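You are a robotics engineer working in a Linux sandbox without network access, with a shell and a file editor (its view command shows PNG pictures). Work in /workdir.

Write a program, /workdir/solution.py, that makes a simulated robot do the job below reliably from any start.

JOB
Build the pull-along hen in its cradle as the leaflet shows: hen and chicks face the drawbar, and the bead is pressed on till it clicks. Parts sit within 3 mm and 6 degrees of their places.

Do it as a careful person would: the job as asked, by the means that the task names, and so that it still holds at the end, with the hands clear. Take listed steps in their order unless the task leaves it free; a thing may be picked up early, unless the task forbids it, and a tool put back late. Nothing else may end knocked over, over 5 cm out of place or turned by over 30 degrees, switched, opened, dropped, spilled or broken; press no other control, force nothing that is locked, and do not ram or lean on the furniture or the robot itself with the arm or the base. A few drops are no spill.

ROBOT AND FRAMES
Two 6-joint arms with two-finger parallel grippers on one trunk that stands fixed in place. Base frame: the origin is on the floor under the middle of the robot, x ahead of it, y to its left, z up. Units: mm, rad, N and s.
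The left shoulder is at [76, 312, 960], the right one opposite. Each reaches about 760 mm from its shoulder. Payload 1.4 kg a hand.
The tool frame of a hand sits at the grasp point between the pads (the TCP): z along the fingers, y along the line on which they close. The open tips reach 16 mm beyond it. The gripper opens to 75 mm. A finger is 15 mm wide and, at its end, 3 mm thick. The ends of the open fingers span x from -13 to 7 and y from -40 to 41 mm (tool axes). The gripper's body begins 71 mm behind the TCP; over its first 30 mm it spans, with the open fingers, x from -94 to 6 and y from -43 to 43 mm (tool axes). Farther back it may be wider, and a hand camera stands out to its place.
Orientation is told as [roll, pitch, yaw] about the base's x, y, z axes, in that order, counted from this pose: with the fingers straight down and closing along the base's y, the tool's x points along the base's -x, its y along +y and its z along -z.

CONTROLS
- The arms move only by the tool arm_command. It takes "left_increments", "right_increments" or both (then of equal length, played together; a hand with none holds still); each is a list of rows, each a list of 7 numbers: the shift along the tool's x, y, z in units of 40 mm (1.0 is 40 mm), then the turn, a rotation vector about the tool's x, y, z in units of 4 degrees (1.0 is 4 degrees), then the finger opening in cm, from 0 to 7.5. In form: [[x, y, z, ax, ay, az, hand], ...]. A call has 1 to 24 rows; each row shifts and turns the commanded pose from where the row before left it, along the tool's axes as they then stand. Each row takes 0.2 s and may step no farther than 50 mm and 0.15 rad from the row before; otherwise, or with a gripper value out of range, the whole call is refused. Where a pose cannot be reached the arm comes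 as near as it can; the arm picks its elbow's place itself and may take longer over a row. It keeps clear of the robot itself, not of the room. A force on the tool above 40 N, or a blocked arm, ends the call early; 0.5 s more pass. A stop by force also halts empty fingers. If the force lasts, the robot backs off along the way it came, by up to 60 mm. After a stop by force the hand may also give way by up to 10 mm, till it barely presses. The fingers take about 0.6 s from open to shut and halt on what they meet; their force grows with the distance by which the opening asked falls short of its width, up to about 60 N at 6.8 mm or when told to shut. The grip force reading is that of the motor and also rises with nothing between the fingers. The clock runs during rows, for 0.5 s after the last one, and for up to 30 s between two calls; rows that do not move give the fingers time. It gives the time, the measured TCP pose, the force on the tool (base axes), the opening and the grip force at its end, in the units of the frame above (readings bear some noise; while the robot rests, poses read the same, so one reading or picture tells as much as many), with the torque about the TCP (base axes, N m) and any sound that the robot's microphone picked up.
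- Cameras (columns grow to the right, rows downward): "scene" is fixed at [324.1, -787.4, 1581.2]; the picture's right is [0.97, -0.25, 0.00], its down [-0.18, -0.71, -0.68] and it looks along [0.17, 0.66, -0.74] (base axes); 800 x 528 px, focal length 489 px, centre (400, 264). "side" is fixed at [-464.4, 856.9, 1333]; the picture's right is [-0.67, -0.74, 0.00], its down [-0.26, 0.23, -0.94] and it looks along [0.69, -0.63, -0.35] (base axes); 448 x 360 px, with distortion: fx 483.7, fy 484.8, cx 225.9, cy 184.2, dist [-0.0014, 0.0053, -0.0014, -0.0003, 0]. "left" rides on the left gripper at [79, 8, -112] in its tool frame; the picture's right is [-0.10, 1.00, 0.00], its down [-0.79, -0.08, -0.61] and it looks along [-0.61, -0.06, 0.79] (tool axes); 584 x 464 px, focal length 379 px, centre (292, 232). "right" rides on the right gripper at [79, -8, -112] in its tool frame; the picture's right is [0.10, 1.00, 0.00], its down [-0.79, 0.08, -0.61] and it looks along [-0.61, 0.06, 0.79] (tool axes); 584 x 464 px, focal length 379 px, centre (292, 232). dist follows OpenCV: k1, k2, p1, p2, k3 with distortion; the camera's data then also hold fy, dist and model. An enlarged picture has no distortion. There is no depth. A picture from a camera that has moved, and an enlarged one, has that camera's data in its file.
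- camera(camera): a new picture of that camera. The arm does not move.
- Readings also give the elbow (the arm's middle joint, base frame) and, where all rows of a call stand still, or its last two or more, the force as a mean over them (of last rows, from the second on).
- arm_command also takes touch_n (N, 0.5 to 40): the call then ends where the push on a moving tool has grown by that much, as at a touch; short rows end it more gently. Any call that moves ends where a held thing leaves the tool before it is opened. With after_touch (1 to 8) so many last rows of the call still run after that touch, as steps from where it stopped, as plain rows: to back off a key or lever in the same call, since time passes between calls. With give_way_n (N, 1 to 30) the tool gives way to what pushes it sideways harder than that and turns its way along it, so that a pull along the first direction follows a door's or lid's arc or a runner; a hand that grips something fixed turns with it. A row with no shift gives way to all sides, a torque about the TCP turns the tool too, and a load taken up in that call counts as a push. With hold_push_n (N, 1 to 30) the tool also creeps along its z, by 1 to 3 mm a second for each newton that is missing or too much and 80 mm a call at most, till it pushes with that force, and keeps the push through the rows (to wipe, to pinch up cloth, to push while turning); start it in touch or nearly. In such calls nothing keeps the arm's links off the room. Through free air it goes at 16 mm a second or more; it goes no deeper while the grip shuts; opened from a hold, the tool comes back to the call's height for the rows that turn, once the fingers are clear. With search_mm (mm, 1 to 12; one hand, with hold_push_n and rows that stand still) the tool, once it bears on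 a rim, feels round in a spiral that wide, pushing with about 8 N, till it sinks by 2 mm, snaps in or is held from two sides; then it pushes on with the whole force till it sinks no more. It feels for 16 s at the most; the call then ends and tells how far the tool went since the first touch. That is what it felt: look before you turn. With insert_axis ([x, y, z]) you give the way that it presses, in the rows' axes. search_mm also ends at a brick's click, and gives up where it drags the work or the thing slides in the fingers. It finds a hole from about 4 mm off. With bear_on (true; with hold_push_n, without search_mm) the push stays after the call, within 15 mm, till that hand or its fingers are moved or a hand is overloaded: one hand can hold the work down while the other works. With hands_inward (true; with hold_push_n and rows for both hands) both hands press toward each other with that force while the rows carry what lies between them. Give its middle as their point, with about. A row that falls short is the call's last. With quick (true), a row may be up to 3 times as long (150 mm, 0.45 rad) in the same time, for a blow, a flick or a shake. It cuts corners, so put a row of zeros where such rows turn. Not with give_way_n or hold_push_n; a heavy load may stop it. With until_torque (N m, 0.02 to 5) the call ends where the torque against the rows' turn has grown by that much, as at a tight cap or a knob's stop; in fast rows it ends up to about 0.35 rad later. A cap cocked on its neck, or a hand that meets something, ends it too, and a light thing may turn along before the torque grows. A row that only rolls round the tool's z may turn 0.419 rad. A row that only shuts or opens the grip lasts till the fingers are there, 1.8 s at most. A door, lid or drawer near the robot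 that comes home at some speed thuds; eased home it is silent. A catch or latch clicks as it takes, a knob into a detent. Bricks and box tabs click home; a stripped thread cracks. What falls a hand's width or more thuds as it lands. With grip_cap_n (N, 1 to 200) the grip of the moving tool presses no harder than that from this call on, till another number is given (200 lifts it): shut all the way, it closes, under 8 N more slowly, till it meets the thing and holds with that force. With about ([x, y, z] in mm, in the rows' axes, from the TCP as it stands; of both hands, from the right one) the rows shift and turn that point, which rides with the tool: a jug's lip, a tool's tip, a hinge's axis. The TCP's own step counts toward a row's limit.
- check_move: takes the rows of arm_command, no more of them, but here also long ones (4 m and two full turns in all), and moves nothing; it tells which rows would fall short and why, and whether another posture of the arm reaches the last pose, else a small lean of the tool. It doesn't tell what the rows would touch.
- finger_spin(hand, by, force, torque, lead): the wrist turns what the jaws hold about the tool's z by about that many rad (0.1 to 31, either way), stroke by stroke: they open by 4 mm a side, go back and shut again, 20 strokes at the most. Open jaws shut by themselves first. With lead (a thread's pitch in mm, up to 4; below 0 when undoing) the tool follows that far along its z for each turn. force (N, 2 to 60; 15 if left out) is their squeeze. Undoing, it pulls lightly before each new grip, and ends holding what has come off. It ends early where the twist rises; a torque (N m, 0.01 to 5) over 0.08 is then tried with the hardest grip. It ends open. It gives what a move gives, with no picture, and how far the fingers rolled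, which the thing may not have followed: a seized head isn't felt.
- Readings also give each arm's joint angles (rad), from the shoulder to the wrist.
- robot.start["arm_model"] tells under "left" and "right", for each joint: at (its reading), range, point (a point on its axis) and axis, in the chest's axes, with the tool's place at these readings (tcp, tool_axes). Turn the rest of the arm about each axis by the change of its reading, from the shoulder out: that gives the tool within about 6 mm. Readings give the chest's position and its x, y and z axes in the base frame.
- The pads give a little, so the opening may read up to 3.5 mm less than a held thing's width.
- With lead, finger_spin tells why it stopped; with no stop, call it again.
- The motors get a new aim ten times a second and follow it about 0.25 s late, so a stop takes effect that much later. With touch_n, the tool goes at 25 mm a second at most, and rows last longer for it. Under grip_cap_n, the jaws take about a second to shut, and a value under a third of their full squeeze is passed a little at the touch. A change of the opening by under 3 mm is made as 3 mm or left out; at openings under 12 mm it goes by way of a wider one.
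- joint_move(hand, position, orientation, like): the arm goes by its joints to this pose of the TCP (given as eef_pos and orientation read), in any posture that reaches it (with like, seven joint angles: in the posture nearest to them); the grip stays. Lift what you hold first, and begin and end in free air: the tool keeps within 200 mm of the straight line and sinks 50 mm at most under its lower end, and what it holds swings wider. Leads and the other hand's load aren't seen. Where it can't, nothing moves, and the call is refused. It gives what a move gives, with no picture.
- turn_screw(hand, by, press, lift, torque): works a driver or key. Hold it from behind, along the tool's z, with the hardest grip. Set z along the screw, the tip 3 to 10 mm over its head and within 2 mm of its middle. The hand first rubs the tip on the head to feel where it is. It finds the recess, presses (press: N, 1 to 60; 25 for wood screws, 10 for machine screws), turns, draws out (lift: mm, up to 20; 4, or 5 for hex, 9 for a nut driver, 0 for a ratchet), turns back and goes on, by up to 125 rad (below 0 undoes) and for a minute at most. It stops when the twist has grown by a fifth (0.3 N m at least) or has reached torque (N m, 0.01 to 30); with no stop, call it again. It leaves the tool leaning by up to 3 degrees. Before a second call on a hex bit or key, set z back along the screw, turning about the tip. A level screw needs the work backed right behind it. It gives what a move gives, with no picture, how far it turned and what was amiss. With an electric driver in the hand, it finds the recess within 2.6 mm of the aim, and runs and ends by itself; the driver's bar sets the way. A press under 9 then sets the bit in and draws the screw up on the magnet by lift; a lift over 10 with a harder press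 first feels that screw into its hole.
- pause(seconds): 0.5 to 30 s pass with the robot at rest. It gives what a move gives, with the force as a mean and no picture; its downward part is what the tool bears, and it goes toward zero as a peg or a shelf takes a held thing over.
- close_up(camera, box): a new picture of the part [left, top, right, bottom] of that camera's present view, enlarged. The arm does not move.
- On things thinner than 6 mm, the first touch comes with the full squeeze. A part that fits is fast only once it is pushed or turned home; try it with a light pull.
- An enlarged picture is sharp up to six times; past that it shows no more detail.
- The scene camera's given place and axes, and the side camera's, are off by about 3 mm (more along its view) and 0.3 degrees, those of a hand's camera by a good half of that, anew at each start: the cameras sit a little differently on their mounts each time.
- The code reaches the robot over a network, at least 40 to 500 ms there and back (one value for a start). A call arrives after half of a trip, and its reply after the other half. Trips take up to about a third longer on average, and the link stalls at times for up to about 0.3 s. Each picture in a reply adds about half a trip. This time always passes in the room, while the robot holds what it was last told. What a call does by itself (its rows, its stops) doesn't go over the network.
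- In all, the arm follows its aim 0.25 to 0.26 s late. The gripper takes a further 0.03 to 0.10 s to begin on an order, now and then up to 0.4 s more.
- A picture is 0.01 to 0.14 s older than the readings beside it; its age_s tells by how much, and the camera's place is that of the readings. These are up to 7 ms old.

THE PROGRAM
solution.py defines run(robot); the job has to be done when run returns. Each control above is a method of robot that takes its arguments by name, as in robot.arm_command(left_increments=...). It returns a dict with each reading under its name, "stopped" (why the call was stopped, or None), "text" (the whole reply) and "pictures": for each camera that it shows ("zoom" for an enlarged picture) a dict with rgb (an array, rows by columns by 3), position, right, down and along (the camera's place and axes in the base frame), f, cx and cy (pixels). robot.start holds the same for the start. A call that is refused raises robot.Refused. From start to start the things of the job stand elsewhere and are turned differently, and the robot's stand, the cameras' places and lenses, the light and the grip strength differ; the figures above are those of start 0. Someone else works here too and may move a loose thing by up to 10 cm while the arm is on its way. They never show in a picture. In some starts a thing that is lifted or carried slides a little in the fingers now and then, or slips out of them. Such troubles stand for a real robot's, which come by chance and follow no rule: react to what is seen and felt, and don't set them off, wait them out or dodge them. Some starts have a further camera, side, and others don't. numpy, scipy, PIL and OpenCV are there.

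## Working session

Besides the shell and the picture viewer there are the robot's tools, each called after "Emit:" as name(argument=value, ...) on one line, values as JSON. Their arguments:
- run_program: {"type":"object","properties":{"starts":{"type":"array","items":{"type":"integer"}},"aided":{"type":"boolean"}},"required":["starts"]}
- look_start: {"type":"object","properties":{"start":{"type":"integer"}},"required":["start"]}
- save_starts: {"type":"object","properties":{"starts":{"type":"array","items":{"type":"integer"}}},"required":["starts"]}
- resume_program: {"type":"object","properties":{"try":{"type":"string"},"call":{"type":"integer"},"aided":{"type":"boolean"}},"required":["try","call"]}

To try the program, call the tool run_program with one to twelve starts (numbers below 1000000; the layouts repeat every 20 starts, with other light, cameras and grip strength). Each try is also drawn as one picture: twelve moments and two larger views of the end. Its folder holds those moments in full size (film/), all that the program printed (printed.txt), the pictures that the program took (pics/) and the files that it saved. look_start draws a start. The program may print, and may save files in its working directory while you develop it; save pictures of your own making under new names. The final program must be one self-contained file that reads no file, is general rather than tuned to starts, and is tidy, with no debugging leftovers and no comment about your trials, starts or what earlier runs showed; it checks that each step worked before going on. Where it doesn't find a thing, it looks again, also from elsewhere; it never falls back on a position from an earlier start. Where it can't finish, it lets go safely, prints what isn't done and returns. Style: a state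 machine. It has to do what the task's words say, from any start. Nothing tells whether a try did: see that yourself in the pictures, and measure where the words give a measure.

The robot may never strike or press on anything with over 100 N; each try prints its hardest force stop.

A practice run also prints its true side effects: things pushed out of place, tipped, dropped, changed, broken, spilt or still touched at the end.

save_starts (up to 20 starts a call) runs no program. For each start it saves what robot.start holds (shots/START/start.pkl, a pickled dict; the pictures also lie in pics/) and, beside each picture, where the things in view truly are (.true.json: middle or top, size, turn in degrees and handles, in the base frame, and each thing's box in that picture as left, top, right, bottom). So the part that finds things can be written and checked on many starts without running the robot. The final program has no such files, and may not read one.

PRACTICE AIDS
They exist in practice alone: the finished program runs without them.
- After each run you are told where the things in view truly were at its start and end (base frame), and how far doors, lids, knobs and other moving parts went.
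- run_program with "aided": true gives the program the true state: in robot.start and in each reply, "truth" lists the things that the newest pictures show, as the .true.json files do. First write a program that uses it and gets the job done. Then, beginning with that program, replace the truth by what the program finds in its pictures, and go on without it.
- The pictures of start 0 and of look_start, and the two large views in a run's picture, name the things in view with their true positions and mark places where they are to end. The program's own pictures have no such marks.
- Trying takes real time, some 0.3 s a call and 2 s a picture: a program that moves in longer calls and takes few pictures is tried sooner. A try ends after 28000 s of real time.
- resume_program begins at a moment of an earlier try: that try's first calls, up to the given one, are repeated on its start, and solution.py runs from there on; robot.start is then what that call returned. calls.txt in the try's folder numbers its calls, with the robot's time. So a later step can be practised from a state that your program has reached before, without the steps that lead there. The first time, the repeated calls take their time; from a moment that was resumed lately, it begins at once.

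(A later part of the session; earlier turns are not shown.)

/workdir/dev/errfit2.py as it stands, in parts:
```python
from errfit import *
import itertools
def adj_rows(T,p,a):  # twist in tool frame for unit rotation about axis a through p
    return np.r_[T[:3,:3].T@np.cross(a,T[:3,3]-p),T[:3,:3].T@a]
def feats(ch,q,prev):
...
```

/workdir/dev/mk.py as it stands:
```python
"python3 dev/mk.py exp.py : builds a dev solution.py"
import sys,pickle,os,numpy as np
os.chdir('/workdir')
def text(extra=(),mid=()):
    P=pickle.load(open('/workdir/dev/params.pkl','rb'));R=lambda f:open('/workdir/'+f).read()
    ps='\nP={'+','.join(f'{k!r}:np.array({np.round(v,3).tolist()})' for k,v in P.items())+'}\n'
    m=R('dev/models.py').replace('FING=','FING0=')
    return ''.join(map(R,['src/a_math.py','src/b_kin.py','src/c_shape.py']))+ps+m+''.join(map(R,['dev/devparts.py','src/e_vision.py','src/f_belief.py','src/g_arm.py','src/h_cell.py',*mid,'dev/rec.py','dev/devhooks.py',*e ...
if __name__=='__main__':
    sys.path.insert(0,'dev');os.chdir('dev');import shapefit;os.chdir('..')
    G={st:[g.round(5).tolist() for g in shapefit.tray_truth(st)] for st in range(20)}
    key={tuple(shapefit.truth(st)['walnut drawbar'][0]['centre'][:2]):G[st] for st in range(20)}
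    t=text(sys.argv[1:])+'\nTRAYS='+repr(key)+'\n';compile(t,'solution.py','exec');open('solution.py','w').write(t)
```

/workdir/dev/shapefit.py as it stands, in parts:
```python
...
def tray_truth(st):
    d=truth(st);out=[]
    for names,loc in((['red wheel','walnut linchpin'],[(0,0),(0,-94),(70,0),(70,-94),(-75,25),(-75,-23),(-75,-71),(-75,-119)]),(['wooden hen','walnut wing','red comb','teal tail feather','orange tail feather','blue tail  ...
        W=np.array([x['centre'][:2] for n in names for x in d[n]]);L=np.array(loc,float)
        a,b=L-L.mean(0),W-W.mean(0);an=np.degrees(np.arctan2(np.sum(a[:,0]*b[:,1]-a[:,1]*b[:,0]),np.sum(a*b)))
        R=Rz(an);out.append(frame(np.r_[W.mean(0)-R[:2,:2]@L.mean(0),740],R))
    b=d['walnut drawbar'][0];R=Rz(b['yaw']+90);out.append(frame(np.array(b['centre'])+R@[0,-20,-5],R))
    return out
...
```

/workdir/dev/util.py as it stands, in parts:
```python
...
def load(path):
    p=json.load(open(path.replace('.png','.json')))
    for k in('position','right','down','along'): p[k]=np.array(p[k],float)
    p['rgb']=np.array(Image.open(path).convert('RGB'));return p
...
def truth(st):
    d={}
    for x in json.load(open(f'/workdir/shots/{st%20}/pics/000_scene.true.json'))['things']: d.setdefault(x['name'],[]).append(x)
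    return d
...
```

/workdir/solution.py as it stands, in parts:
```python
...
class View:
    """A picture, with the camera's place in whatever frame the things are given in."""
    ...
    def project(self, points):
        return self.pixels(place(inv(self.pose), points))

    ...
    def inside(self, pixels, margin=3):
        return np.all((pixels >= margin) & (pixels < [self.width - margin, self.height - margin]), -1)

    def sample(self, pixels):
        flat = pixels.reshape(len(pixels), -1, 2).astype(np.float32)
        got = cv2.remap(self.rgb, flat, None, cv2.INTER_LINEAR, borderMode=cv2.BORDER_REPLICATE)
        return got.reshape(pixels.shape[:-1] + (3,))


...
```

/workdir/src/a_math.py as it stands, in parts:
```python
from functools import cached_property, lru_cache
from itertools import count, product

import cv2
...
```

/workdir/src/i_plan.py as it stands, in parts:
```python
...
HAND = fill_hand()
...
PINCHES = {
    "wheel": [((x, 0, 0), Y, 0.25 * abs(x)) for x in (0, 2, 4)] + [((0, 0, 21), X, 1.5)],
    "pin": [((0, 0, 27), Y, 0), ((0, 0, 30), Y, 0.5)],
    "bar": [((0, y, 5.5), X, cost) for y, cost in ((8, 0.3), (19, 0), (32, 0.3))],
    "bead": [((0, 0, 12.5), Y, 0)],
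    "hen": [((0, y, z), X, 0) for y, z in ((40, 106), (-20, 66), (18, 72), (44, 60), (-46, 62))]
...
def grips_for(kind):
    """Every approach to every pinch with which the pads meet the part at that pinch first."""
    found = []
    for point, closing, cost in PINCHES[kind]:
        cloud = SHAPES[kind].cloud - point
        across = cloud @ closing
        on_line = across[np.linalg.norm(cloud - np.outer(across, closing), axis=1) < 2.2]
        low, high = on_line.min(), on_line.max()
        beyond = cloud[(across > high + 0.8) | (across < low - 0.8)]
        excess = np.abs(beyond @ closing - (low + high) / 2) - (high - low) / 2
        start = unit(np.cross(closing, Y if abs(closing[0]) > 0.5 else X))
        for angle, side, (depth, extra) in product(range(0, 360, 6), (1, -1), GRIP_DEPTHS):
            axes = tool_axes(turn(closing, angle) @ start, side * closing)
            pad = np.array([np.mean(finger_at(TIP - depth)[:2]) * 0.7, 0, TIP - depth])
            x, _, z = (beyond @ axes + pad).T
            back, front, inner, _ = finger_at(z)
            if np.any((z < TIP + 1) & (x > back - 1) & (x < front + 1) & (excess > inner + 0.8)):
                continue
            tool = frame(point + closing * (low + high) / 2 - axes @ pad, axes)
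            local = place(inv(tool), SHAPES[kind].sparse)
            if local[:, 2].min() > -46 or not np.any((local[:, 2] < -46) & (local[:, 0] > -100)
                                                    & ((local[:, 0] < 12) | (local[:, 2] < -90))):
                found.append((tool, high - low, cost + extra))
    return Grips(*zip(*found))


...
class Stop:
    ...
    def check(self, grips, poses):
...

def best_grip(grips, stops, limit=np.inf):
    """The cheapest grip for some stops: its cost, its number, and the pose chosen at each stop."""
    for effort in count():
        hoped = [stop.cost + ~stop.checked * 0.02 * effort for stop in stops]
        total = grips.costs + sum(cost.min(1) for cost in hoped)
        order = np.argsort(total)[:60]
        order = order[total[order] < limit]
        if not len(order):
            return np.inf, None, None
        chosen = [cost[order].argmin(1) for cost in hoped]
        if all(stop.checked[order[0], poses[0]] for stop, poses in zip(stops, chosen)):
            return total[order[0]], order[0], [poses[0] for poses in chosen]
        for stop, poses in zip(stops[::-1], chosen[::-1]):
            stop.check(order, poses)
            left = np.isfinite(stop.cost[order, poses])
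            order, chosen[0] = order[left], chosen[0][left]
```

```bash
cd /workdir && cat dev/models.py dev/devparts.py dev/devhooks.py dev/rec.py dev/lib.py dev/exp3.py && python3 -c "
import pickle,numpy as np
P=pickle.load(open('dev/params.pkl','rb'))
for k,v in P.items(): print(k,np.round(v,1).tolist())"
```

```text
def tenoned(o,width,depth,cy,cz):
    o=np.array(o,float);o[0,1]=o[-1,1]=0;w=width/2
    return np.vstack([o,[(-w,0),(-w,-depth+cz),(-w+cy,-depth),(w-cy,-depth),(w,-depth+cz),(w,0)]])
def along_x(y,z): return frame([0,y,z])@UPRIGHT
def make(name,P):
    s=Shape()
    if name=='fingerA': return finger(P['finger'],1)
    if name=='fingerB': return finger(P['finger'],-1)
    if name=='palm': return Shape().slab('dark',oblong(-44,0,102,100),-100,-58,plain=True).done()
    if name=='chassis':
        hw,f,r,t,b=P['ch'];y,w,l,c=P['slot_hen'];sc=P['slot_chick']
        s.slab('green',[(-hw,r),(hw,r),(hw,f),(-hw,f)],-t,0,b,[(oblong(0,y,w,l),c)]+[(oblong(0,yy,sc[3],sc[4]),sc[5]) for yy in sc[:3]])
        yf,yr,z,ra,tip,c,hx,hr=P['axle']
        for yy in(yf,yr):
            s.turned('beech',[(ra,hw),(ra,tip-c),(ra-c,tip)],at=along_x(yy,z))
            s.turned('beech',[(ra-c,-tip),(ra,-tip+c),(ra,-hw)],at=along_x(yy,z))
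        y,w,h,r,top,c=P['post']
        s.slab('beech',oblong(0,y,w,w),0,h).turned('beech',[(r,h),(r,top-c),(r-c,top)],16,at=frame([0,y,0]))
    if name=='cradle':
        hw,hl,z0,z1,bw,b1,b0,bt,y1,y2,th,xo,tt=P['cradle']
        s.slab('cradle',oblong(0,0,2*hw,2*hl),z0,z1)
        for sg in(1,-1): s.slab('cradle',oblong(0,sg*(b1+b0)/2,2*bw,b1-b0),z1,bt)
        for y in(y1,y2):
            s.slab('cradle',oblong(0,y,2*xo,2*th),z1,tt,plain=True)
    if name=='wheel':
        R,w,b,rh,wh,bh,rb,cb=P['wheel']
        s.turned(['beech']*2+['red']*5+['beech']*7,[(rh-bh,-wh),(rh,-wh+bh),(rh,-w),(R-b,-w),(R,-w+b),(R,w-b),(R-b,w),(rh,w),(rh,wh-bh),(rh-bh,wh),(rb+cb,wh),(rb,wh-cb),(rb,-wh+cb),(rb+cb,-wh)] ,32,at=UPRIGHT,tube=True)
    if name=='pin':
        R,h0,h1,b,r,c,b0=P['pin']
        s.turned('walnut',[(r-c,0),(r,c),(r,h0),(R-b0,h0),(R,h0+b0),(R,h1-b),(R-b,h1)])
    if name=='bar':
        o=P['bar'];t,b,q,c,y,r,c2=P['barh']
        o=np.vstack([o,o[:-1][::-1]*[-1,1]])
        s.slab('walnut',o,0,t,b,[(oblong(0,0,q,q),c),(circle(0,y,r,16),c2)])
    if name=='bead': s.turned('bead',P['bead'],24)
    if name in('teal','orange','blue','comb'):
        s.slab('red' if name=='comb' else name,tenoned(P[name],*P['ten_comb' if name=='comb' else 'ten_feather']),-P['flat'][0],P['flat'][0],P['flat'][1],at=UPRIGHT)
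    if name=='chick':
        t,b,ey,ez,er=P['chickx']
        o=np.array(P['chick']);o[0,1]=o[-1,1]=0
        s.slab('yellow',tenoned(o,*P['ten_chick']),-t,t,b,at=UPRIGHT)
        s.slab('dark',circle(ey,ez,er,10),-t-.1,t+.1,at=UPRIGHT)
        s.slab('orange',P['cbeak'][:3],-P['cbeak'][3,0],P['cbeak'][3,0],at=UPRIGHT)
    if name=='wing':
        t,b,y,r,c=P['wingx']
        s.slab('walnut',P['wing'],-t,t,b,[(circle(y,0,r,16),c),(circle(-y,0,r,16),c)],at=UPRIGHT)
    if name=='hen':
        t,ti,b,y1,y2,z,r,tip,c,ey,ez,er=P['henx'];o=np.array(P['hen']);o[0,1]=o[-1,1]=0;o[10,1]=o[9,1];o[15,1]=o[14,1]
        s.slab('birch',o,ti,t,b,at=UPRIGHT).slab('birch',o,-t,-ti,b,at=UPRIGHT)
        k=P['sock'];w=k[4]/2
        def notch(y,z): return [(y+w,z),(y+w,z-14),(y-w,z-14),(y-w,z)]
        core=np.vstack([o[:10],notch(k[0],o[9,1]),o[10:15]]+[notch(y,o[14,1]) for y in k[1:4]]+[o[15:]])
        s.slab('beech',core,-ti,ti,at=UPRIGHT)
        k=P['ten_hen'];s.slab('beech',tenoned([(0,0)],*k[:4])[1:],-k[4],k[4],at=UPRIGHT,plain=True)
        for y in(y1,y2):
            s.turned('beech',[(r,t),(r,tip-c),(r-c,tip)],16,at=along_x(y,z)).turned('beech',[(r-c,-tip),(r,-tip+c),(r,-t)],16,at=along_x(y,z))
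        s.slab('dark',circle(ey,ez,er,12),-t-.1,t+.1,at=UPRIGHT)
        for n,pt in(('beak','yellow'),('wattle','red')): s.slab(pt,P[n][:-1],-P[n][-1,0],P[n][-1,0],at=UPRIGHT)
    if name in('tray1','tray2'):
        x0,x1,y0,y1,h=P[name];s.slab('board',[(x0,y0),(x1,y0),(x1,y1),(x0,y1)],0,h)
    return s.done()
def finger(F,sg):
    return Shape().loft('dark',[(wound([(x0,sg*y0),(x1,sg*y0),(x1,sg*y1),(x0,sg*y1)],1),z) for z,x0,x1,y0,y1 in F[::-1]]).done()

SHAPES={n:make(n,P) for n in('chassis','cradle','tray1','tray2','bar','bead','wheel','pin','hen','teal','orange','blue','comb','wing','chick','fingerA','fingerB','palm')}
def _limb(r,l): return Shape().turned('dark',[(r*.6,-r),(r,-r*.4),(r,l+r*.4),(r*.6,l+r)],8,plain=True).done()
LIMBS=[_limb(42,264),_limb(36,252),_limb(34,74)]
MOTOR=Shape().turned('dark',[(32,-200),(32,-100)],8,at=frame([-44,0,0]),plain=True).done()
def arm_bodies(arm):
    T=arm.pose;pts,ax,R=arm.chain.joints(arm.q);E=T@inv(R)
    out=[(SHAPES['fingerA'],T@frame([0,arm.gap/2,0])),(SHAPES['fingerB'],T@frame([0,-arm.gap/2,0])),(SHAPES['palm'],T),(MOTOR,T)]
    return out+[(s,frame(pts[k+1],tool_axes(pts[k+2]-pts[k+1],ax[1]))) for k,s in enumerate(LIMBS)]
FINGER=P['finger']

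import sys,pickle,time,os
np.set_printoptions(precision=2,suppress=True,linewidth=220)
def overlay(view,bodies,s=1,which=None,gamma=.75):
    D=Drawing(view,bodies);im=cv2.resize((255*(np.clip(view.rgb,0,255)/255)**gamma).astype(np.uint8),None,fx=s,fy=s,interpolation=cv2.INTER_CUBIC)
    for i in(which if which is not None else range(len(bodies))):
        e=D.edges(i,4,3000)
        for p,o in zip(e['pixel'],e['outline']): cv2.circle(im,tuple(np.round(((p+.5)*s-.5)*16).astype(int)),9,(255,0,255) if o else (0,255,255),-1,cv2.LINE_AA,4)
    return im
def six(v): return np.r_[v[:3],np.degrees(v[3:])]
DEV=dict(n=0,shots=[],save=True,tag='')
def nameof(n): return getattr(n,'kind',None) or getattr(n,'side',None) or getattr(n,'name','?')
_snap=Cell.snap
def _flush(cell):
    if DEV.get('last') and DEV['save']:
        (cam,view),n,tag,st=DEV.pop('last');view.pose=cam.pose if st==[a.read.tobytes() for a in cell.arms.values()] else view.pose
        owners,bodies=cell.bodies()
        DEV['shots'].append(dict(n=n,cam=cam.name,pose=view.pose,balance=cam.balance,tag=tag,bodies=[(nameof(o),next((k for k,v in SHAPES.items() if v is s),None),T) for o,(s,T) in zip(owners,bodies)],
            arms={h:dict(pose=a.pose,read=a.read,gap=a.gap) for h,a in cell.arms.items()}))
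def snap(self,name,around=None):
    _flush(self);shot=_snap(self,name,around);DEV['n']+=1;DEV['cell']=self
    DEV['last']=(shot,DEV['n'],DEV['tag'],[a.read.tobytes() for a in self.arms.values()]);return shot
Cell.snap=snap
_send=Arm._send
def send(self,rows,**kw):
    if 'cell' in DEV: _flush(DEV['cell'])
    r=_send(self,rows,**kw)
    if r: print('    STOP',self.side,r[:110])
    return r
Arm._send=send
_fit=Cell.fit
def fit(self,shot,node,*a,**k):
    t=time.process_time();f=_fit(self,shot,node,*a,**k)
    print(f"    #{DEV['n']} {shot[0].name} {nameof(node)} exp {f.expected} cnt {f.count} sup {f.support:.2f} d",six(offset(f.start,f.pose)),'sd',six(np.sqrt(np.diag(np.linalg.inv(f.information+f.prior))))[:3],f'{time.process_time()-t:.1f}s');return f
Cell.fit=fit
def devrun(body):
    def run(robot):
        out=sys.stdout;sys.stdout=open('log.txt','w',buffering=1);robot=Recorder(robot)
        try: body(robot)
        except BaseException:
            import traceback;traceback.print_exc(file=sys.stdout);print(traceback.format_exc()[-600:],file=out)
        finally:
            if 'cell' in DEV: _flush(DEV['cell'])
            robot.save();pickle.dump(DEV['shots'],open('shots.pkl','wb'));sys.stdout=out
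    return run
def truth_frames(robot):
    d={}
    tr=robot.start['truth'];tr=tr['things'] if isinstance(tr,dict) else tr
    for x in tr: d.setdefault(x['name'],[]).append(x)
    return d
def layout(P):
    L=[]
    for x,y in[(0,0),(0,-94),(70,0),(70,-94)]: L.append(('wheel',1,frame([x,y,33+P['layw'][0]])))
    for y in(25,-23,-71,-119): L.append(('pin',1,frame([-75,y,6])))
    for n,(x,y) in zip(['hen','teal','orange','blue','comb','wing','wing','chick','chick','chick'],P['lay2']):
        L.append((n,2,frame([x,y,P['tray2'][4]+(2+P['layw'][1] if n=='wing' else 0)],turn(X,3) if n=='blue' else None)))
    return L
def populate(cell,G,bead=None):
    flat=lambda mm,deg: spread([mm,mm,.3],[.02,.02,deg])
    cell.chassis=cell.add('chassis',None,frame([550.2,-100.1,796.7]),flat(.5,.2));cell.add('cradle',cell.chassis,frame(),spread(.01,.01))
    cell.trays={1:cell.add('tray1',None,G[0],flat(.7,.4)),2:cell.add('tray2',None,G[1],flat(.7,.4))};cell.parts={}
    for n,g,T in layout(P): cell.parts.setdefault(n,[]).append(cell.add(n,cell.trays[g],T,spread(.5,1.5)))
    cell.parts['bar']=[cell.add('bar',None,G[2],flat(1,1))]
    if bead is not None: cell.parts['bead']=[cell.add('bead',None,frame([*bead,740]),flat(5,.01))]
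def ori(pitch=0,yaw=0,lean=0):
    return turn(Z,yaw)@turn(Y,-pitch)@turn(X,lean)@HAND_DOWN
def jgo(a,goal,**kw):
    q1,room=a.solve(goal)
    if room<0: print('   OUT OF REACH',room)
    n=int(np.ceil(max(np.abs(q1-a.q).max()/.1,1)))
    a.drive([a.chain.tool(a.q+(q1-a.q)*k/n) for k in range(1,n+1)],pace=40)


class Recorder:
    """dev only: logs all calls"""
    def __init__(self, robot):
        self.robot = robot; self.start = robot.start; self.Refused = robot.Refused; self.log = []; self.npic = 0; self.tag = ''
        self.log.append(('start', {}, self.strip(robot.start), '', 0))
    def strip(self, r):
        o = {k: v for k, v in r.items() if k != 'pictures'}
        o['pictures'] = {c: {k: v for k, v in p.items() if k != 'rgb'} for c, p in r.get('pictures', {}).items()}
        return o
    def __getattr__(self, name):
        def call(**kw):
            r = getattr(self.robot, name)(**kw)
            if r.get('pictures'): self.npic += 1
            self.log.append((name, kw, self.strip(r), self.tag, self.npic))
            return r
        return call
    def save(self):
        import pickle
        pickle.dump(self.log, open('calls.pkl', 'wb'))
"offline: loads the dev program's code (without experiment) and gives access to a run's shots"
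import sys,os;sys.path.insert(0,'/workdir/dev')
from util import *
import mk
exec(mk.text())
def shots(run):
    "list of dicts: n, cam, view (View with estimated pose), bodies [(owner, shape name, pose)], arms"
    S=pickle.load(open(f'/workdir/runs/{run}/shots.pkl','rb'));F=[c['file'] for c in calls(run) if c['file']];out={}
    for s in S:
        s['file']=F[s['n']-1];out[s['n']]=s
    return out
def view_of(s): return View(load(s['file']),s['pose'],(1,1,1) if s['balance'] is None else s['balance'])
def bodies_of(s): return [(SHAPES[n],T) for o,n,T in s['bodies'] if n]

def setup(robot,bead=None):
    cell=Cell(robot);key=tuple(truth_frames(robot)['walnut drawbar'][0]['centre'][:2])
    populate(cell,[np.array(g) for g in TRAYS[key]],bead);return cell
def seeall(cell,cam,around=None):
    shot=cell.snap(cam,around)
    for n in(cell.chassis,*cell.trays.values()): cell.measure(shot,n,cell.riding_on(n),count=40)
    return shot
def aim(p,d,pitch,yaw):
    R=ori(pitch,yaw);return frame(np.array(p)-R@unit([-.61,0,.79])*d-R@[79,0,-112],R)
def calibrate(cell):
    for h,aims in(('left',[((550,-20,790),300,15,-35),((580,220,770),280,10,0),((580,220,770),240,25,-60)]),('right',[((550,-120,790),300,15,25),((540,-470,780),310,10,0),((540,-470,780),290,20,50)])):
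        a=cell.arms[h];home=a.pose
        for x in aims: jgo(a,aim(*x));seeall(cell,h)
        jgo(a,home)
def take(cell,a,t,G,opening,force=30,lift=30):
    T=t.pose@G;a.spread_to(opening)
    jgo(a,shifted(nudged(T,[0,0,-45,0,0,0]),[-15,0,70]));a.go(nudged(T,[0,0,-35,0,0,0]))
    shot=seeall(cell,a.side);cell.measure(shot,t)
    T=t.pose@G;print('room',a.solve(T)[1]);a.go(nudged(T,[0,0,-6,0,0,0]),pace=15);a.settle(T);print('at grasp',a.miss(T))
    shot=seeall(cell,a.side);cell.measure(shot,t);print('after look',a.miss(t.pose@G))
    T0=a.pose;home=(t.parent,t.local);a.shut(force);print('gap',a.gap,'moved',six(offset(T0,a.pose)),a.robot.log[-1][2][a.side+'_grip_force'])
    t.pass_to(a);t.loosen(spread(1,3));T0=a.pose;a.go(shifted(T0,[0,0,lift]),pace=8);print('lifted',a.gap,a.pose[:3,3]-T0[:3,3])
    shot=seeall(cell,a.side);cell.measure(shot,t,support=.5);print('in hand',six(offset(inv(G),t.local)))
    return home
def corners(t,m=8):
    p=t.shape.points;lo,hi=p.min(0)-m,p.max(0)+m
    return place(t.pose,[(x,y,z) for x in(lo[0],hi[0]) for y in(lo[1],hi[1]) for z in(lo[2],hi[2])])
def show(cell,a,t):
    DEV['tag']=a.robot.tag='show '+t.kind
    cell.snap(a.side,corners(t));cell.snap('scene',corners(t));DEV['tag']=a.robot.tag=''
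def insert(cell,a,t,parent,local,out,depth,extra=2):
    out=np.array(out,float)
    goal=lambda d: shifted(parent.pose@local,out*d)@inv(t.local)
    a.go(goal(depth+6),pace=15);a.settle(goal(depth+3),t.local[:3,3])
    shot=seeall(cell,a.side);cell.measure(shot,t,support=.5);print('pre',a.miss(goal(depth+3),t.local[:3,3]))
    a.settle(goal(depth+3),t.local[:3,3],within=.5);print('settled',a.miss(goal(depth+3),t.local[:3,3]))
    for d in list(np.arange(depth-4,0,-6))+[-extra]:
        a.go(goal(d),pace=2,pressing=True);r=a.robot.log[-1][2]
        print('  in',d,'miss',*a.miss(goal(d),t.local[:3,3]),r[a.side+'_ft_force'],a.gap)
        if a.miss(goal(d),t.local[:3,3])[0]@out>5.5: break
    a.relax();shot=seeall(cell,a.side);t.loosen(spread(1,3));cell.measure(shot,t,support=.5);print('seat err',six(offset(parent.pose@local,t.pose)))
def release(cell,a,t,parent,local):
    a.spread_to(a.gap+9);t.pass_to(parent);t.loosen(spread(1.5,3));a.go(nudged(a.pose,[0,0,-35,0,0,0]),pace=10)
    shot=seeall(cell,a.side);cell.measure(shot,t,support=.5);print('RESULT',t.kind,six(offset(local,t.local)))
    a.go(shifted(a.pose,[-20,0,70]))
def edge(y,z,pitch,zo=8,lean=0,yaw=0): return nudged(frame([0,y,z],ori(pitch,yaw,lean)),[0,0,-zo,0,0,0])
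def body(robot):
    cell=setup(robot,(385,160));L,R=cell.arms['left'],cell.arms['right'];p=cell.parts;homes=[L.pose,R.pose]
    calibrate(cell)
    # fingers
    for a,sg in((L,1),(R,-1)):
        jgo(a,aim((400,sg*100,740),330,-15,-sg*30));DEV['tag']=robot.tag='fingers'
        for g in(75,45,20): a.spread_to(g);cell.snap(a.side);cell.snap(a.side,place(a.pose,[(0,g/2+15,20),(0,-g/2-15,20),(0,0,-25)]))
        for roll in(0,45,90,-60):
            jgo(a,frame([480,sg*100,930],ori(70,-sg*25)@turn(Z,roll)));cell.snap('scene',place(a.pose,[(20,40,20),(20,-40,20),(-100,50,-110),(-100,-50,-110)]))
        jgo(a,homes[sg<0])
    DEV['tag']=robot.tag=''
    for name,G,op in(('chick',edge(-1,18,35),55),('comb',edge(0,11,30),52),('wing',edge(0,7,35),72),('teal',edge(-2.5,42,40),35),('hen',edge(44,106,45),70)):
        t=p[name][0];print('=====',name);home=take(cell,R,t,G,op);show(cell,R,t)
        insert(cell,R,t,*home,Z,15);release(cell,R,t,*home)
    jgo(R,homes[1])
    t=p['wheel'][1];print('===== wheel');take(cell,L,t,edge(0,0,30),72);show(cell,L,t)
    seat=frame([-42,107.9,-11]);L.go(shifted(L.pose,[-30,0,70]));jgo(L,shifted(cell.chassis.pose@seat,[-55,0,60])@inv(t.local))
    insert(cell,L,t,cell.chassis,seat,-X,43,0);release(cell,L,t,cell.chassis,seat)
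    t=p['pin'][2];print('===== pin');take(cell,L,t,edge(0,27,25),28);show(cell,L,t)
    seat=frame([-63.5,107.9,-21.5],turn(Z,-30));L.go(shifted(L.pose,[-30,0,70]));jgo(L,shifted(cell.chassis.pose@seat,[0,0,60])@inv(t.local))
    insert(cell,L,t,cell.chassis,seat,Z,18.5);release(cell,L,t,cell.chassis,seat)
    cell.snap('scene',corners(t,40))
    # closeness
    L.spread_to(15);R.spread_to(15)
    TL=frame([400,30,900],tool_axes([0.3,-1,-.6],-X));TR=frame([400,-30,900],tool_axes([0.3,1,-.6],X))
    for a,T in((L,TL),(R,TR)):
        if a.solve(T)[1]<0: T[:3,:2]*=-1
        jgo(a,shifted(T,[0,T[1,3]*2,0]));a.settle(T)
    for y in (-15,-10,-5,0,5):
        T=shifted(TR,[0,y+30,0]);R.go(T,pace=3);print(y,R.pose[:3,3],L.pose[:3,3],np.linalg.norm(place(R.pose,[0,0,16])-place(L.pose,[0,0,16])),R.said[R.said.find('chest axes'):][60:])
    cell.snap('scene',place(L.pose,[(60,60,60),(-60,-60,-60),(60,-60,0)]))
run=devrun(body)
ch [29.0, 174.8, -174.9, 21.9, 1.0]
slot_hen [65.9, 13.3, 42.6, 0.9]
slot_chick [-50.0, -99.0, -148.0, 14.6, 18.5, 0.9]
axle [108.0, -108.0, -10.9, 8.0, 72.9, 1.9, 63.5, 3.3]
post [154.8, 9.9, 9.7, 4.0, 19.9, 1.0]
cradle [31.3, 194.5, -57.2, -48.4, 19.3, 186.8, 161.7, -14.4, 24.0, -62.0, 8.0, 38.0, -10.0]
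wheel [28.0, 7.0, 2.0, 14.1, 12.0, 0.3, 8.5, 1.3]
pin [6.5, 19.2, 34.2, 2.0, 3.0, 1.0, 1.0]
bar [[14.0, -15.8], [11.9, 42.1], [10.4, 48.1], [6.0, 52.6], [-0.0, 54.1]]
barh [8.9, 0.3, 10.9, 0.3, 42.3, 4.0, 0.3]
bead [[6.0, 0.0], [9.5, 3.0], [11.0, 7.5], [11.5, 12.0], [11.0, 16.5], [9.5, 21.0], [6.0, 24.0]]
teal [[7.4, 1.5], [6.8, 15.2], [8.3, 31.3], [8.1, 41.5], [4.2, 51.7], [-2.8, 60.7], [-6.7, 60.0], [-11.3, 49.6], [-12.7, 39.5], [-10.6, 28.1], [-8.0, 17.1], [-7.3, 9.1], [-8.0, 1.5]]
orange [[7.8, 1.5], [5.2, 16.9], [3.5, 32.0], [-0.5, 43.1], [-8.2, 51.6], [-19.5, 56.8], [-22.6, 54.4], [-22.3, 44.4], [-19.8, 34.2], [-13.8, 23.7], [-10.0, 16.0], [-8.2, 9.6], [-7.8, 1.5]]
blue [[6.2, 1.5], [3.5, 12.6], [-0.2, 23.5], [-3.8, 30.8], [-10.7, 38.1], [-21.1, 41.7], [-32.3, 39.8], [-33.6, 36.1], [-29.5, 28.8], [-24.3, 22.5], [-13.9, 14.5], [-9.9, 8.0], [-9.0, 1.5]]
comb [[13.8, 1.0], [19.5, 9.4], [17.3, 15.4], [12.3, 16.4], [7.4, 12.5], [5.2, 20.5], [0.4, 23.4], [-4.6, 20.4], [-6.7, 12.6], [-11.6, 16.5], [-16.7, 15.5], [-18.6, 9.3], [-13.4, 1.0]]
chick [[9.7, 1.0], [17.6, 6.2], [18.9, 16.2], [15.9, 24.5], [18.2, 33.8], [18.7, 37.7], [14.4, 44.4], [6.7, 46.5], [-0.3, 42.9], [-3.1, 35.6], [-2.2, 26.5], [-11.0, 23.5], [-21.2, 26.6], [-18.9, 16.6], [-16.9, 8.3], [-11.7, 1.0]]
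chickx [7.0, 1.0, 10.4, 37.2, 1.5]
wing [[27.8, -6.5], [28.4, 3.4], [21.4, 14.5], [7.4, 17.6], [-12.4, 11.7], [-29.6, 12.6], [-22.9, -4.2], [-11.7, -15.5], [5.3, -18.0], [20.3, -14.5]]
wingx [5.0, 1.0, 13.0, 4.3, 0.5]
hen [[27.5, 1.0], [26.2, 10.7], [40.0, 18.6], [51.9, 33.5], [57.9, 52.5], [57.9, 71.7], [55.8, 88.5], [59.7, 98.9], [59.0, 113.3], [52.9, 122.6], [26.9, 122.0], [21.8, 110.3], [18.7, 95.2], [11.7, 83.4], [1.5, 78.6], [-59.0, 78.0], [-58.3, 53.3], [-52.2, 33.4], [-40.1, 18.3], [-26.2, 10.5], [-28.3, 1.0]]
henx [10.4, 5.3, 0.9, 18.0, -8.0, 46.6, 3.5, 25.0, 1.3, 45.1, 105.0, 3.0]
sock [38.0, -3.4, -20.8, -38.8, 10.8]
beak [[59.0, 112.5], [72.7, 105.3], [59.8, 99.7], [4.0, 0.0]]
wattle [[59.6, 98.7], [63.3, 97.5], [66.5, 89.6], [61.9, 84.4], [56.3, 88.1], [3.0, 0.0]]
tray1 [-105.3, 94.8, -142.0, 48.1, 16.8]
tray2 [-244.4, 26.0, -111.5, 98.4, 21.9]
lay2 [[0.8, -6.3], [-74.1, 77.5], [-74.1, 9.5], [-74.2, -57.4], [-149.1, 69.2], [-149.1, 3.4], [-149.1, -72.5], [-219.1, 64.6], [-219.1, -3.3], [-219.1, -71.3]]
layw [-0.5, 1.5, 0.0]
finger [[16.0, -3.9, 6.7, 0.0, 2.8], [11.0, -8.6, 6.7, 0.0, 3.6], [6.0, -13.1, 6.7, 0.0, 4.6], [-5.0, -23.2, 6.7, 0.5, 6.3], [-15.0, -32.1, 6.7, 1.1, 9.1], [-25.0, -41.0, 6.7, 1.8, 13.5], [-35.0, -51.6, 6.7, 2.4, 17.6], [-45.0, -68.0, 6.7, 2.9, 21.8], [-50.0, -86.7, 6.7, 3.3, 23.8], [-58.0, -94.0, 6.7, 3.7, 27.0]]
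ten_feather [11.0, 14.0, 1.5, 2.0]
ten_comb [11.4, 10.9, 1.4, 1.9]
ten_chick [17.2, 15.6, 1.5, 1.8]
ten_hen [41.5, 16.0, 1.5, 2.0, 6.2]
cbeak [[18.1, 38.2], [24.9, 34.9], [18.0, 32.4], [3.0, 0.0]]
flat [4.9, 0.7]
```

View /workdir/start0/pics/000_scene.png

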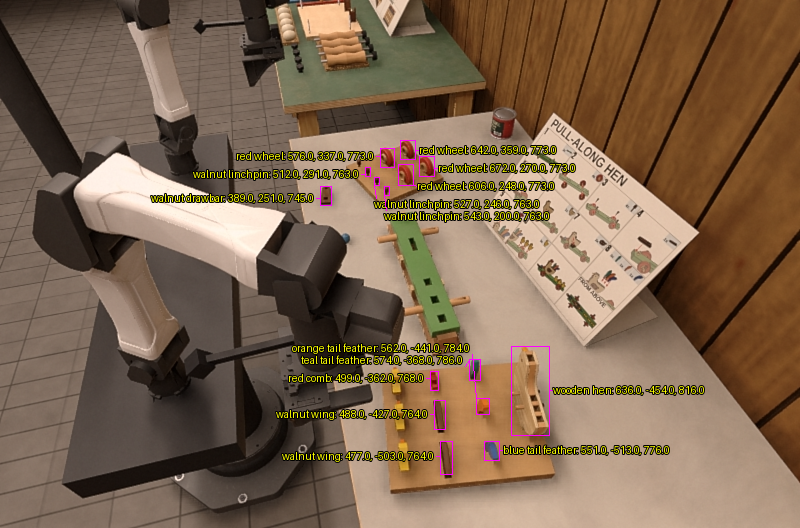

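```bash
cd /workdir && cat dev/util.py dev/shapefit.py | head -120; ls runs runs/010_start2 | head -60; cat start0/pics/000_scene.true.json 2>/dev/null | head -50
```

```text
import json,glob,pickle,numpy as np,cv2
from PIL import Image
np.set_printoptions(precision=2,suppress=True,linewidth=200)
NAMES=['ch0','ch1','ch2','ch3','hen','bar','fa','fb','wa','wb','ca','cb','wh','pin']
def load(path):
    p=json.load(open(path.replace('.png','.json')))
    for k in('position','right','down','along'): p[k]=np.array(p[k],float)
    p['rgb']=np.array(Image.open(path).convert('RGB'));return p
def zoom(st,n): return load(sorted(glob.glob(f'/workdir/runs/006_start{st}/pics/*_zoom.png'))[NAMES.index(n)])
def proj(p,P):
    q=np.asarray(P,float)-p['position'];z=q@p['along']
    return np.stack([p['cx']+p['f']*(q@p['right'])/z,p['cy']+p['f']*(q@p['down'])/z],-1)
def back(p,uv,O,n):
    uv=np.atleast_2d(uv);d=np.outer((uv[:,0]-p['cx'])/p['f'],p['right'])+np.outer((uv[:,1]-p['cy'])/p['f'],p['down'])+p['along']
    t=((np.asarray(O)-p['position'])@n)/(d@n);return p['position']+d*t[:,None]
def rect(p,O,a,b,ar,br,s=6,grid=10,gamma=.8):
    A=np.arange(ar[0],ar[1],1/s);B=np.arange(br[1],br[0],-1/s)
    P=np.asarray(O)+A[None,:,None]*np.asarray(a)+B[:,None,None]*np.asarray(b)
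    uv=(proj(p,P)-.5).astype(np.float32)
    im=cv2.remap(p['rgb'],uv[...,0],uv[...,1],cv2.INTER_CUBIC)
    im=(255*(im/255.)**gamma).astype(np.uint8);o=im.copy()
    for x in range(int(np.ceil(ar[0]/grid))*grid,int(ar[1])+1,grid):
        u=int(round((x-ar[0])*s));cv2.line(o,(u,0),(u,im.shape[0]),(0,255,255),1)
    for y in range(int(np.ceil(br[0]/grid))*grid,int(br[1])+1,grid):
        v=int(round((br[1]-y)*s));cv2.line(o,(0,v),(im.shape[1],v),(0,255,255),1)
    im=cv2.addWeighted(im,.72,o,.28,0)
    for x in range(int(np.ceil(ar[0]/grid))*grid,int(ar[1])+1,grid): cv2.putText(im,str(x),(int((x-ar[0])*s)+2,12),0,.38,(255,255,0),1)
    for y in range(int(np.ceil(br[0]/grid))*grid,int(br[1])+1,grid): cv2.putText(im,str(y),(2,int((br[1]-y)*s)-2),0,.38,(255,255,0),1)
    return im
def tile(ims,cols,out):
    w=max(i.shape[1] for i in ims);h=max(i.shape[0] for i in ims)
    W=np.zeros((h*((len(ims)+cols-1)//cols),w*cols,3),np.uint8)
    for k,i in enumerate(ims): W[(k//cols)*h:(k//cols)*h+i.shape[0],(k%cols)*w:(k%cols)*w+i.shape[1]]=i
    Image.fromarray(W).save(out)
def truth(st):
    d={}
    for x in json.load(open(f'/workdir/shots/{st%20}/pics/000_scene.true.json'))['things']: d.setdefault(x['name'],[]).append(x)
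    return d
def Rz(a):
    a=np.radians(a);return np.array([[np.cos(a),-np.sin(a),0],[np.sin(a),np.cos(a),0],[0,0,1]])
import sys;sys.path.insert(0,'/workdir/src')
def calls(run):
    "list of (name, kw, reply, tag, picture-with-rgb or None)"
    log=pickle.load(open(f'/workdir/runs/{run}/calls.pkl','rb'));files=[f for f in sorted(glob.glob(f'/workdir/runs/{run}/pics/*.png'),key=lambda f:int(f.split('/')[-1].split('_')[0])) if not f.split('/')[-1].startswith('000')]
    out=[];k=0;last=None
    for name,kw,r,tag,n in log:
        if 'left_eef_pos' in r: last=r
        f=None
        if name in('camera','close_up'): f=files[k];k+=1
        out.append(dict(name=name,kw=kw,r=r,state=last,tag=tag,file=f))
    return out
import sys,time
from util import *
import util
src=''.join(open(f).read() for f in('../src/a_math.py','../src/b_kin.py','../src/c_shape.py','../src/e_vision.py','simple.py','models.py'));exec(src)
def overlay(view,bodies,s=1,which=None,gamma=.75):
    D=Drawing(view,bodies);im=cv2.resize((255*(np.clip(view.rgb,0,255)/255)**gamma).astype(np.uint8),None,fx=s,fy=s,interpolation=cv2.INTER_CUBIC)
    for i in(which if which is not None else range(len(bodies))):
        e=D.edges(i,3,3000)
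        for p,o in zip(e['pixel'],e['outline']): cv2.circle(im,tuple(np.round(((p+.5)*s-.5)*16).astype(int)),10,(255,0,255) if o else (0,255,255),-1,cv2.LINE_AA,4)
    return im
def tray_truth(st):
    d=truth(st);out=[]
    for names,loc in((['red wheel','walnut linchpin'],[(0,0),(0,-94),(70,0),(70,-94),(-75,25),(-75,-23),(-75,-71),(-75,-119)]),(['wooden hen','walnut wing','red comb','teal tail feather','orange tail feather','blue tail feather'],[(0,0),(-150,3.26),(-150,-72.8),(-150,69.25),(-75,75),(-75,1.72),(-75,-72.14)])):
        W=np.array([x['centre'][:2] for n in names for x in d[n]]);L=np.array(loc,float)
        a,b=L-L.mean(0),W-W.mean(0);an=np.degrees(np.arctan2(np.sum(a[:,0]*b[:,1]-a[:,1]*b[:,0]),np.sum(a*b)))
        R=Rz(an);out.append(frame(np.r_[W.mean(0)-R[:2,:2]@L.mean(0),740],R))
    b=d['walnut drawbar'][0];R=Rz(b['yaw']+90);out.append(frame(np.array(b['centre'])+R@[0,-20,-5],R))
    return out
def layout(P):
    "name, shape, group, local pose"
    L=[('chassis','chassis',0,frame()),('cradle','cradle',0,frame()),('tray1','tray1',1,frame()),('tray2','tray2',2,frame()),('bar','bar',3,frame())]
    for x,y in[(0,0),(0,-94),(70,0),(70,-94)]: L.append(('wheel','wheel',1,frame([x,y,33+P['layw'][0]])))
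    for y in(25,-23,-71,-119): L.append(('pin','pin',1,frame([-75,y,6])))
    for n,(x,y) in zip(['hen','teal','orange','blue','comb','wing','wing','chick','chick','chick'],P['lay2']):
        L.append((n,n,2,frame([x,y,P['tray2'][4]+(2+P['layw'][1] if n=='wing' else 0)],turn(X,3) if n=='blue' else None)))
    return L
if __name__=='__main__':
    from params0 import P
    t=time.time();S={n:make(n,P) for n in set(l[1] for l in layout(P))};print(time.time()-t)
    ims=[]
    for st,n in((2,'ch0'),(2,'hen'),(2,'wh'),(2,'ca'),(2,'wa'),(2,'ch3')):
        G=[frame([550,-100,796])]+tray_truth(st)
        t=time.time();ims.append(overlay(View(zoom(st,n)),[(S[s],G[g]@T) for _,s,g,T in layout(P)]));print(time.time()-t)
    tile(ims,2,'/tmp/a.png')
runs:
002_start0
003_start2
004_start2
005_start2
006_start11
006_start13
006_start15
006_start2
006_start5
006_start7
007_start2
008_start2
009_start2
009_start7
010_start7ls: cannot access 'runs/010_start2': No such file or directory
```

```bash
cd /workdir && python3 - <<'E'
import re
s=open('src/i_plan.py').read()
i=s.index('def best_grip')
s=s[:i]+'''def best_grip(grips, stops, limit=np.inf):
    """The cheapest grip for some stops: its cost, its number, and the pose chosen at each stop."""
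    for effort in itertools.count():
        hoped = [stop.cost + ~stop.checked * 0.02 * effort for stop in stops]
        total = grips.costs + sum(cost.min(1) for cost in hoped)
        order = np.argsort(total)[:60]
        order = order[total[order] < limit]
        if not len(order):
            return np.inf, None, None
        chosen = np.array([cost[order].argmin(1) for cost in hoped])
        if all(stop.checked[order[0], pose] for stop, pose in zip(stops, chosen[:, 0])):
            return total[order[0]], order[0], chosen[:, 0]
        left = np.ones(len(order), bool)
        for stop, poses in zip(stops[::-1], chosen[::-1]):
            stop.check(order[left], poses[left])
            left &= np.isfinite(stop.cost[order, poses])
'''
s=s.replace('in product(','in itertools.product(')
open('src/i_plan.py','w').write(s)
s=open('src/a_math.py').read()
s=s.replace("from functools import cached_property, lru_cache\nfrom itertools import count, product\n","import itertools\nfrom functools import cached_property, lru_cache\n")
open('src/a_math.py','w').write(s)
s=open('dev/mk.py').read()
s=s.replace("def text(extra=(),mid=()):","import glob\ndef text(extra=()):\n    mid=sorted(f[9:] for f in glob.glob('/workdir/src/[i-z]_*.py'))")
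open('dev/mk.py','w').write(s)
E
cat > dev/plantest.py <<'E'
from lib import *
import shapefit
class Fake:
    def __init__(s,st): s.start=pickle.load(open(f'/workdir/shots/{st}/start.pkl','rb'))
t=time.time()
for k in PINCHES:
    g=grips_for(k);print(k,len(g.costs),np.unique(g.widths.round()),f'{time.time()-t:.1f}')
print(len(HAND))
r=Fake(0);print(r.start.keys())
E
cd dev && python3 plantest.py; python3 -c "
import json
for st in range(20):
    d=json.load(open(f'/workdir/shots/{st}/pics/000_scene.true.json'))
    if st==0: print(d.keys(), d['things'][0])
"; ls ../shots/0 ../shots/0/pics
```

```text
dict_keys(['time_s', 'things']) {'name': 'red wheel', 'centre': [576.0, 337.0, 773.0], 'size': [54.0, 24.0, 54.0], 'yaw': -71.0, 'tilt': 0, 'foot_top_z': [746.0, 800.0], 'box': [380, 148, 394, 167]}
../shots/0:
pics
start.pkl

../shots/0/pics:
000_left.json
000_left.png
000_left.true.json
000_right.json
000_right.png
000_right.true.json
000_scene.json
000_scene.png
000_scene.true.json
000_side.json
000_side.png
000_side.true.jsonTraceback (most recent call last):
  File "/workdir/dev/plantest.py", line 2, in <module>
    import shapefit
  File "/workdir/dev/shapefit.py", line 4, in <module>
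    src=''.join(open(f).read() for f in('../src/a_math.py','../src/b_kin.py','../src/c_shape.py','../src/e_vision.py','simple.py','models.py'));exec(src)
  File "/workdir/dev/shapefit.py", line 4, in <genexpr>
    src=''.join(open(f).read() for f in('../src/a_math.py','../src/b_kin.py','../src/c_shape.py','../src/e_vision.py','simple.py','models.py'));exec(src)
                ~~~~^^^
FileNotFoundError: [Errno 2] No such file or directory: '../src/a_math.py'
```

```bash
cd /workdir/dev && cat > mktrays.py <<'E'
import shapefit,pickle
from shapefit import *
G={}
for st in range(20):
    S=pickle.load(open(f'/workdir/shots/{st}/start.pkl','rb'));found=[]
    for cam,p in S['pictures'].items():
        v=View(p);xs,ys=np.meshgrid(np.arange(330,560,1.),np.arange(0,380,1.))
        px=v.project(np.stack([xs,ys,0*xs+752],-1).reshape(-1,3));ok=v.inside(px).reshape(xs.shape)
        c=v.sample(px.reshape(*xs.shape,2));m=(c[...,2]-c[...,0])/(c.sum(-1)+30)*ok
        m=cv2.GaussianBlur(m.astype(np.float32),(0,0),6);k=np.unravel_index(m.argmax(),m.shape)
        found.append((cam,round(float(m[k]),2),xs[k],ys[k]))
    best=max(found,key=lambda f:f[1]+.05*(f[0]=='left' and f[1]>.1));print(st,[f for f in found if f[1]>.03])
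    G[st]=[g.round(5).tolist() for g in tray_truth(st)]+[[float(best[2]),float(best[3])]]
pickle.dump({tuple(truth(st)['walnut drawbar'][0]['centre'][:2]):G[st] for st in range(20)},open('trays.pkl','wb'))
E
python3 mktrays.py && cd .. && python3 - <<'E'
s=open('dev/mk.py').read()
i=s.index("if __name__")
s=s[:i].replace("*extra]))","*extra]))+'\\nTRAYS='+repr(pickle.load(open('/workdir/dev/trays.pkl','rb')))+'\\n'")+"""if __name__=='__main__':
    t=text(sys.argv[1:]);compile(t,'solution.py','exec');open('solution.py','w').write(t)
"""
open('dev/mk.py','w').write(s)
E
cat dev/mk.py; cd dev; sed -i '/import shapefit/d' plantest.py; python3 plantest.py
```

```text
0 [('scene', 0.05, np.float64(410.0), np.float64(70.0)), ('side', 0.13, np.float64(403.0), np.float64(74.0))]
1 [('scene', 0.09, np.float64(417.0), np.float64(223.0)), ('left', 0.11, np.float64(410.0), np.float64(237.0)), ('side', 0.11, np.float64(402.0), np.float64(236.0))]
2 [('scene', 0.14, np.float64(499.0), np.float64(161.0)), ('left', 0.17, np.float64(476.0), np.float64(157.0)), ('side', 0.09, np.float64(490.0), np.float64(159.0))]
3 [('scene', 0.1, np.float64(462.0), np.float64(106.0)), ('left', 0.13, np.float64(454.0), np.float64(116.0)), ('side', 0.11, np.float64(465.0), np.float64(106.0))]
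4 [('scene', 0.12, np.float64(364.0), np.float64(74.0)), ('side', 0.13, np.float64(364.0), np.float64(89.0))]
5 [('scene', 0.11, np.float64(413.0), np.float64(146.0)), ('left', 0.11, np.float64(396.0), np.float64(145.0)), ('side', 0.1, np.float64(407.0), np.float64(126.0))]
6 [('scene', 0.14, np.float64(380.0), np.float64(123.0)), ('side', 0.13, np.float64(374.0), np.float64(128.0))]
7 [('scene', 0.09, np.float64(403.0), np.float64(204.0)), ('left', 0.13, np.float64(394.0), np.float64(189.0)), ('side', 0.12, np.float64(392.0), np.float64(203.0))]
8 [('scene', 0.1, np.float64(351.0), np.float64(121.0)), ('left', 0.05, np.float64(345.0), np.float64(157.0)), ('side', 0.08, np.float64(337.0), np.float64(136.0))]
9 [('scene', 0.05, np.float64(437.0), np.float64(103.0)), ('left', 0.09, np.float64(450.0), np.float64(78.0)), ('side', 0.11, np.float64(430.0), np.float64(97.0))]
10 [('scene', 0.12, np.float64(363.0), np.float64(97.0)), ('right', 0.12, np.float64(354.0), np.float64(112.0)), ('side', 0.14, np.float64(347.0), np.float64(75.0))]
11 [('scene', 0.15, np.float64(416.0), np.float64(241.0)), ('left', 0.15, np.float64(407.0), np.float64(246.0)), ('side', 0.1, np.float64(415.0), np.float64(247.0))]
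12 [('right', 0.14, np.float64(405.0), np.float64(161.0)), ('left', 0.12, np.float64(413.0), np.float64(177.0)), ('side', 0.11, np.float64(417.0), np.float64(167.0))]
13 [('scene', 0.1, np.float64(365.0), np.float64(46.0)), ('side', 0.04, np.float64(365.0), np.float64(53.0))]
14 [('side', 0.09, np.float64(380.0), np.float64(45.0))]
15 [('scene', 0.1, np.float64(400.0), np.float64(142.0)), ('left', 0.08, np.float64(390.0), np.float64(134.0)), ('side', 0.11, np.float64(401.0), np.float64(127.0))]
16 [('scene', 0.11, np.float64(509.0), np.float64(116.0)), ('left', 0.13, np.float64(521.0), np.float64(128.0))]
17 [('scene', 0.12, np.float64(425.0), np.float64(188.0)), ('left', 0.16, np.float64(429.0), np.float64(216.0)), ('side', 0.13, np.float64(424.0), np.float64(181.0))]
18 [('scene', 0.12, np.float64(431.0), np.float64(75.0)), ('left', 0.14, np.float64(426.0), np.float64(58.0)), ('side', 0.09, np.float64(428.0), np.float64(62.0))]
19 [('scene', 0.15, np.float64(374.0), np.float64(150.0)), ('left', 0.12, np.float64(399.0), np.float64(176.0)), ('side', 0.13, np.float64(378.0), np.float64(162.0))]
"python3 dev/mk.py exp.py : builds a dev solution.py"
import sys,pickle,os,numpy as np
os.chdir('/workdir')
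import glob
def text(extra=()):
    mid=sorted(f[9:] for f in glob.glob('/workdir/src/[i-z]_*.py'))
    P=pickle.load(open('/workdir/dev/params.pkl','rb'));R=lambda f:open('/workdir/'+f).read()
    ps='\nP={'+','.join(f'{k!r}:np.array({np.round(v,3).tolist()})' for k,v in P.items())+'}\n'
    m=R('dev/models.py').replace('FING=','FING0=')
    return ''.join(map(R,['src/a_math.py','src/b_kin.py','src/c_shape.py']))+ps+m+''.join(map(R,['dev/devparts.py','src/e_vision.py','src/f_belief.py','src/g_arm.py','src/h_cell.py',*mid,'dev/rec.py','dev/devhooks.py',*extra]))+'\nTRAYS='+repr(pickle.load(open('/workdir/dev/trays.pkl','rb')))+'\n'
if __name__=='__main__':
    t=text(sys.argv[1:]);compile(t,'solution.py','exec');open('solution.py','w').write(t)
wheel 1108 [14. 56.] 0.2
pin 720 [13.] 0.2
bar 1080 [25. 26.] 0.4
bead 360 [23.] 0.4
hen 828 [21. 33. 52.] 1.0
wing 2068 [10. 34. 35. 48. 59.] 1.3
teal 1035 [10. 21.] 1.4
orange 987 [10. 21.] 1.5
blue 812 [10. 20.] 1.6
comb 720 [10. 38.] 1.7
chick 1069 [14. 38. 47.] 1.8
264
dict_keys(['stopped', 'text', 't', 'left_eef_pos', 'left_orientation', 'left_ft_force', 'left_moment', 'left_finger_gap', 'left_grip_force', 'left_joint angles', 'left_elbow', 'right_eef_pos', 'right_orientation', 'right_ft_force', 'right_moment', 'right_finger_gap', 'right_grip_force', 'right_joint angles', 'right_elbow', 'chest position', 'chest axes', 'pictures', 'arm_model'])
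```

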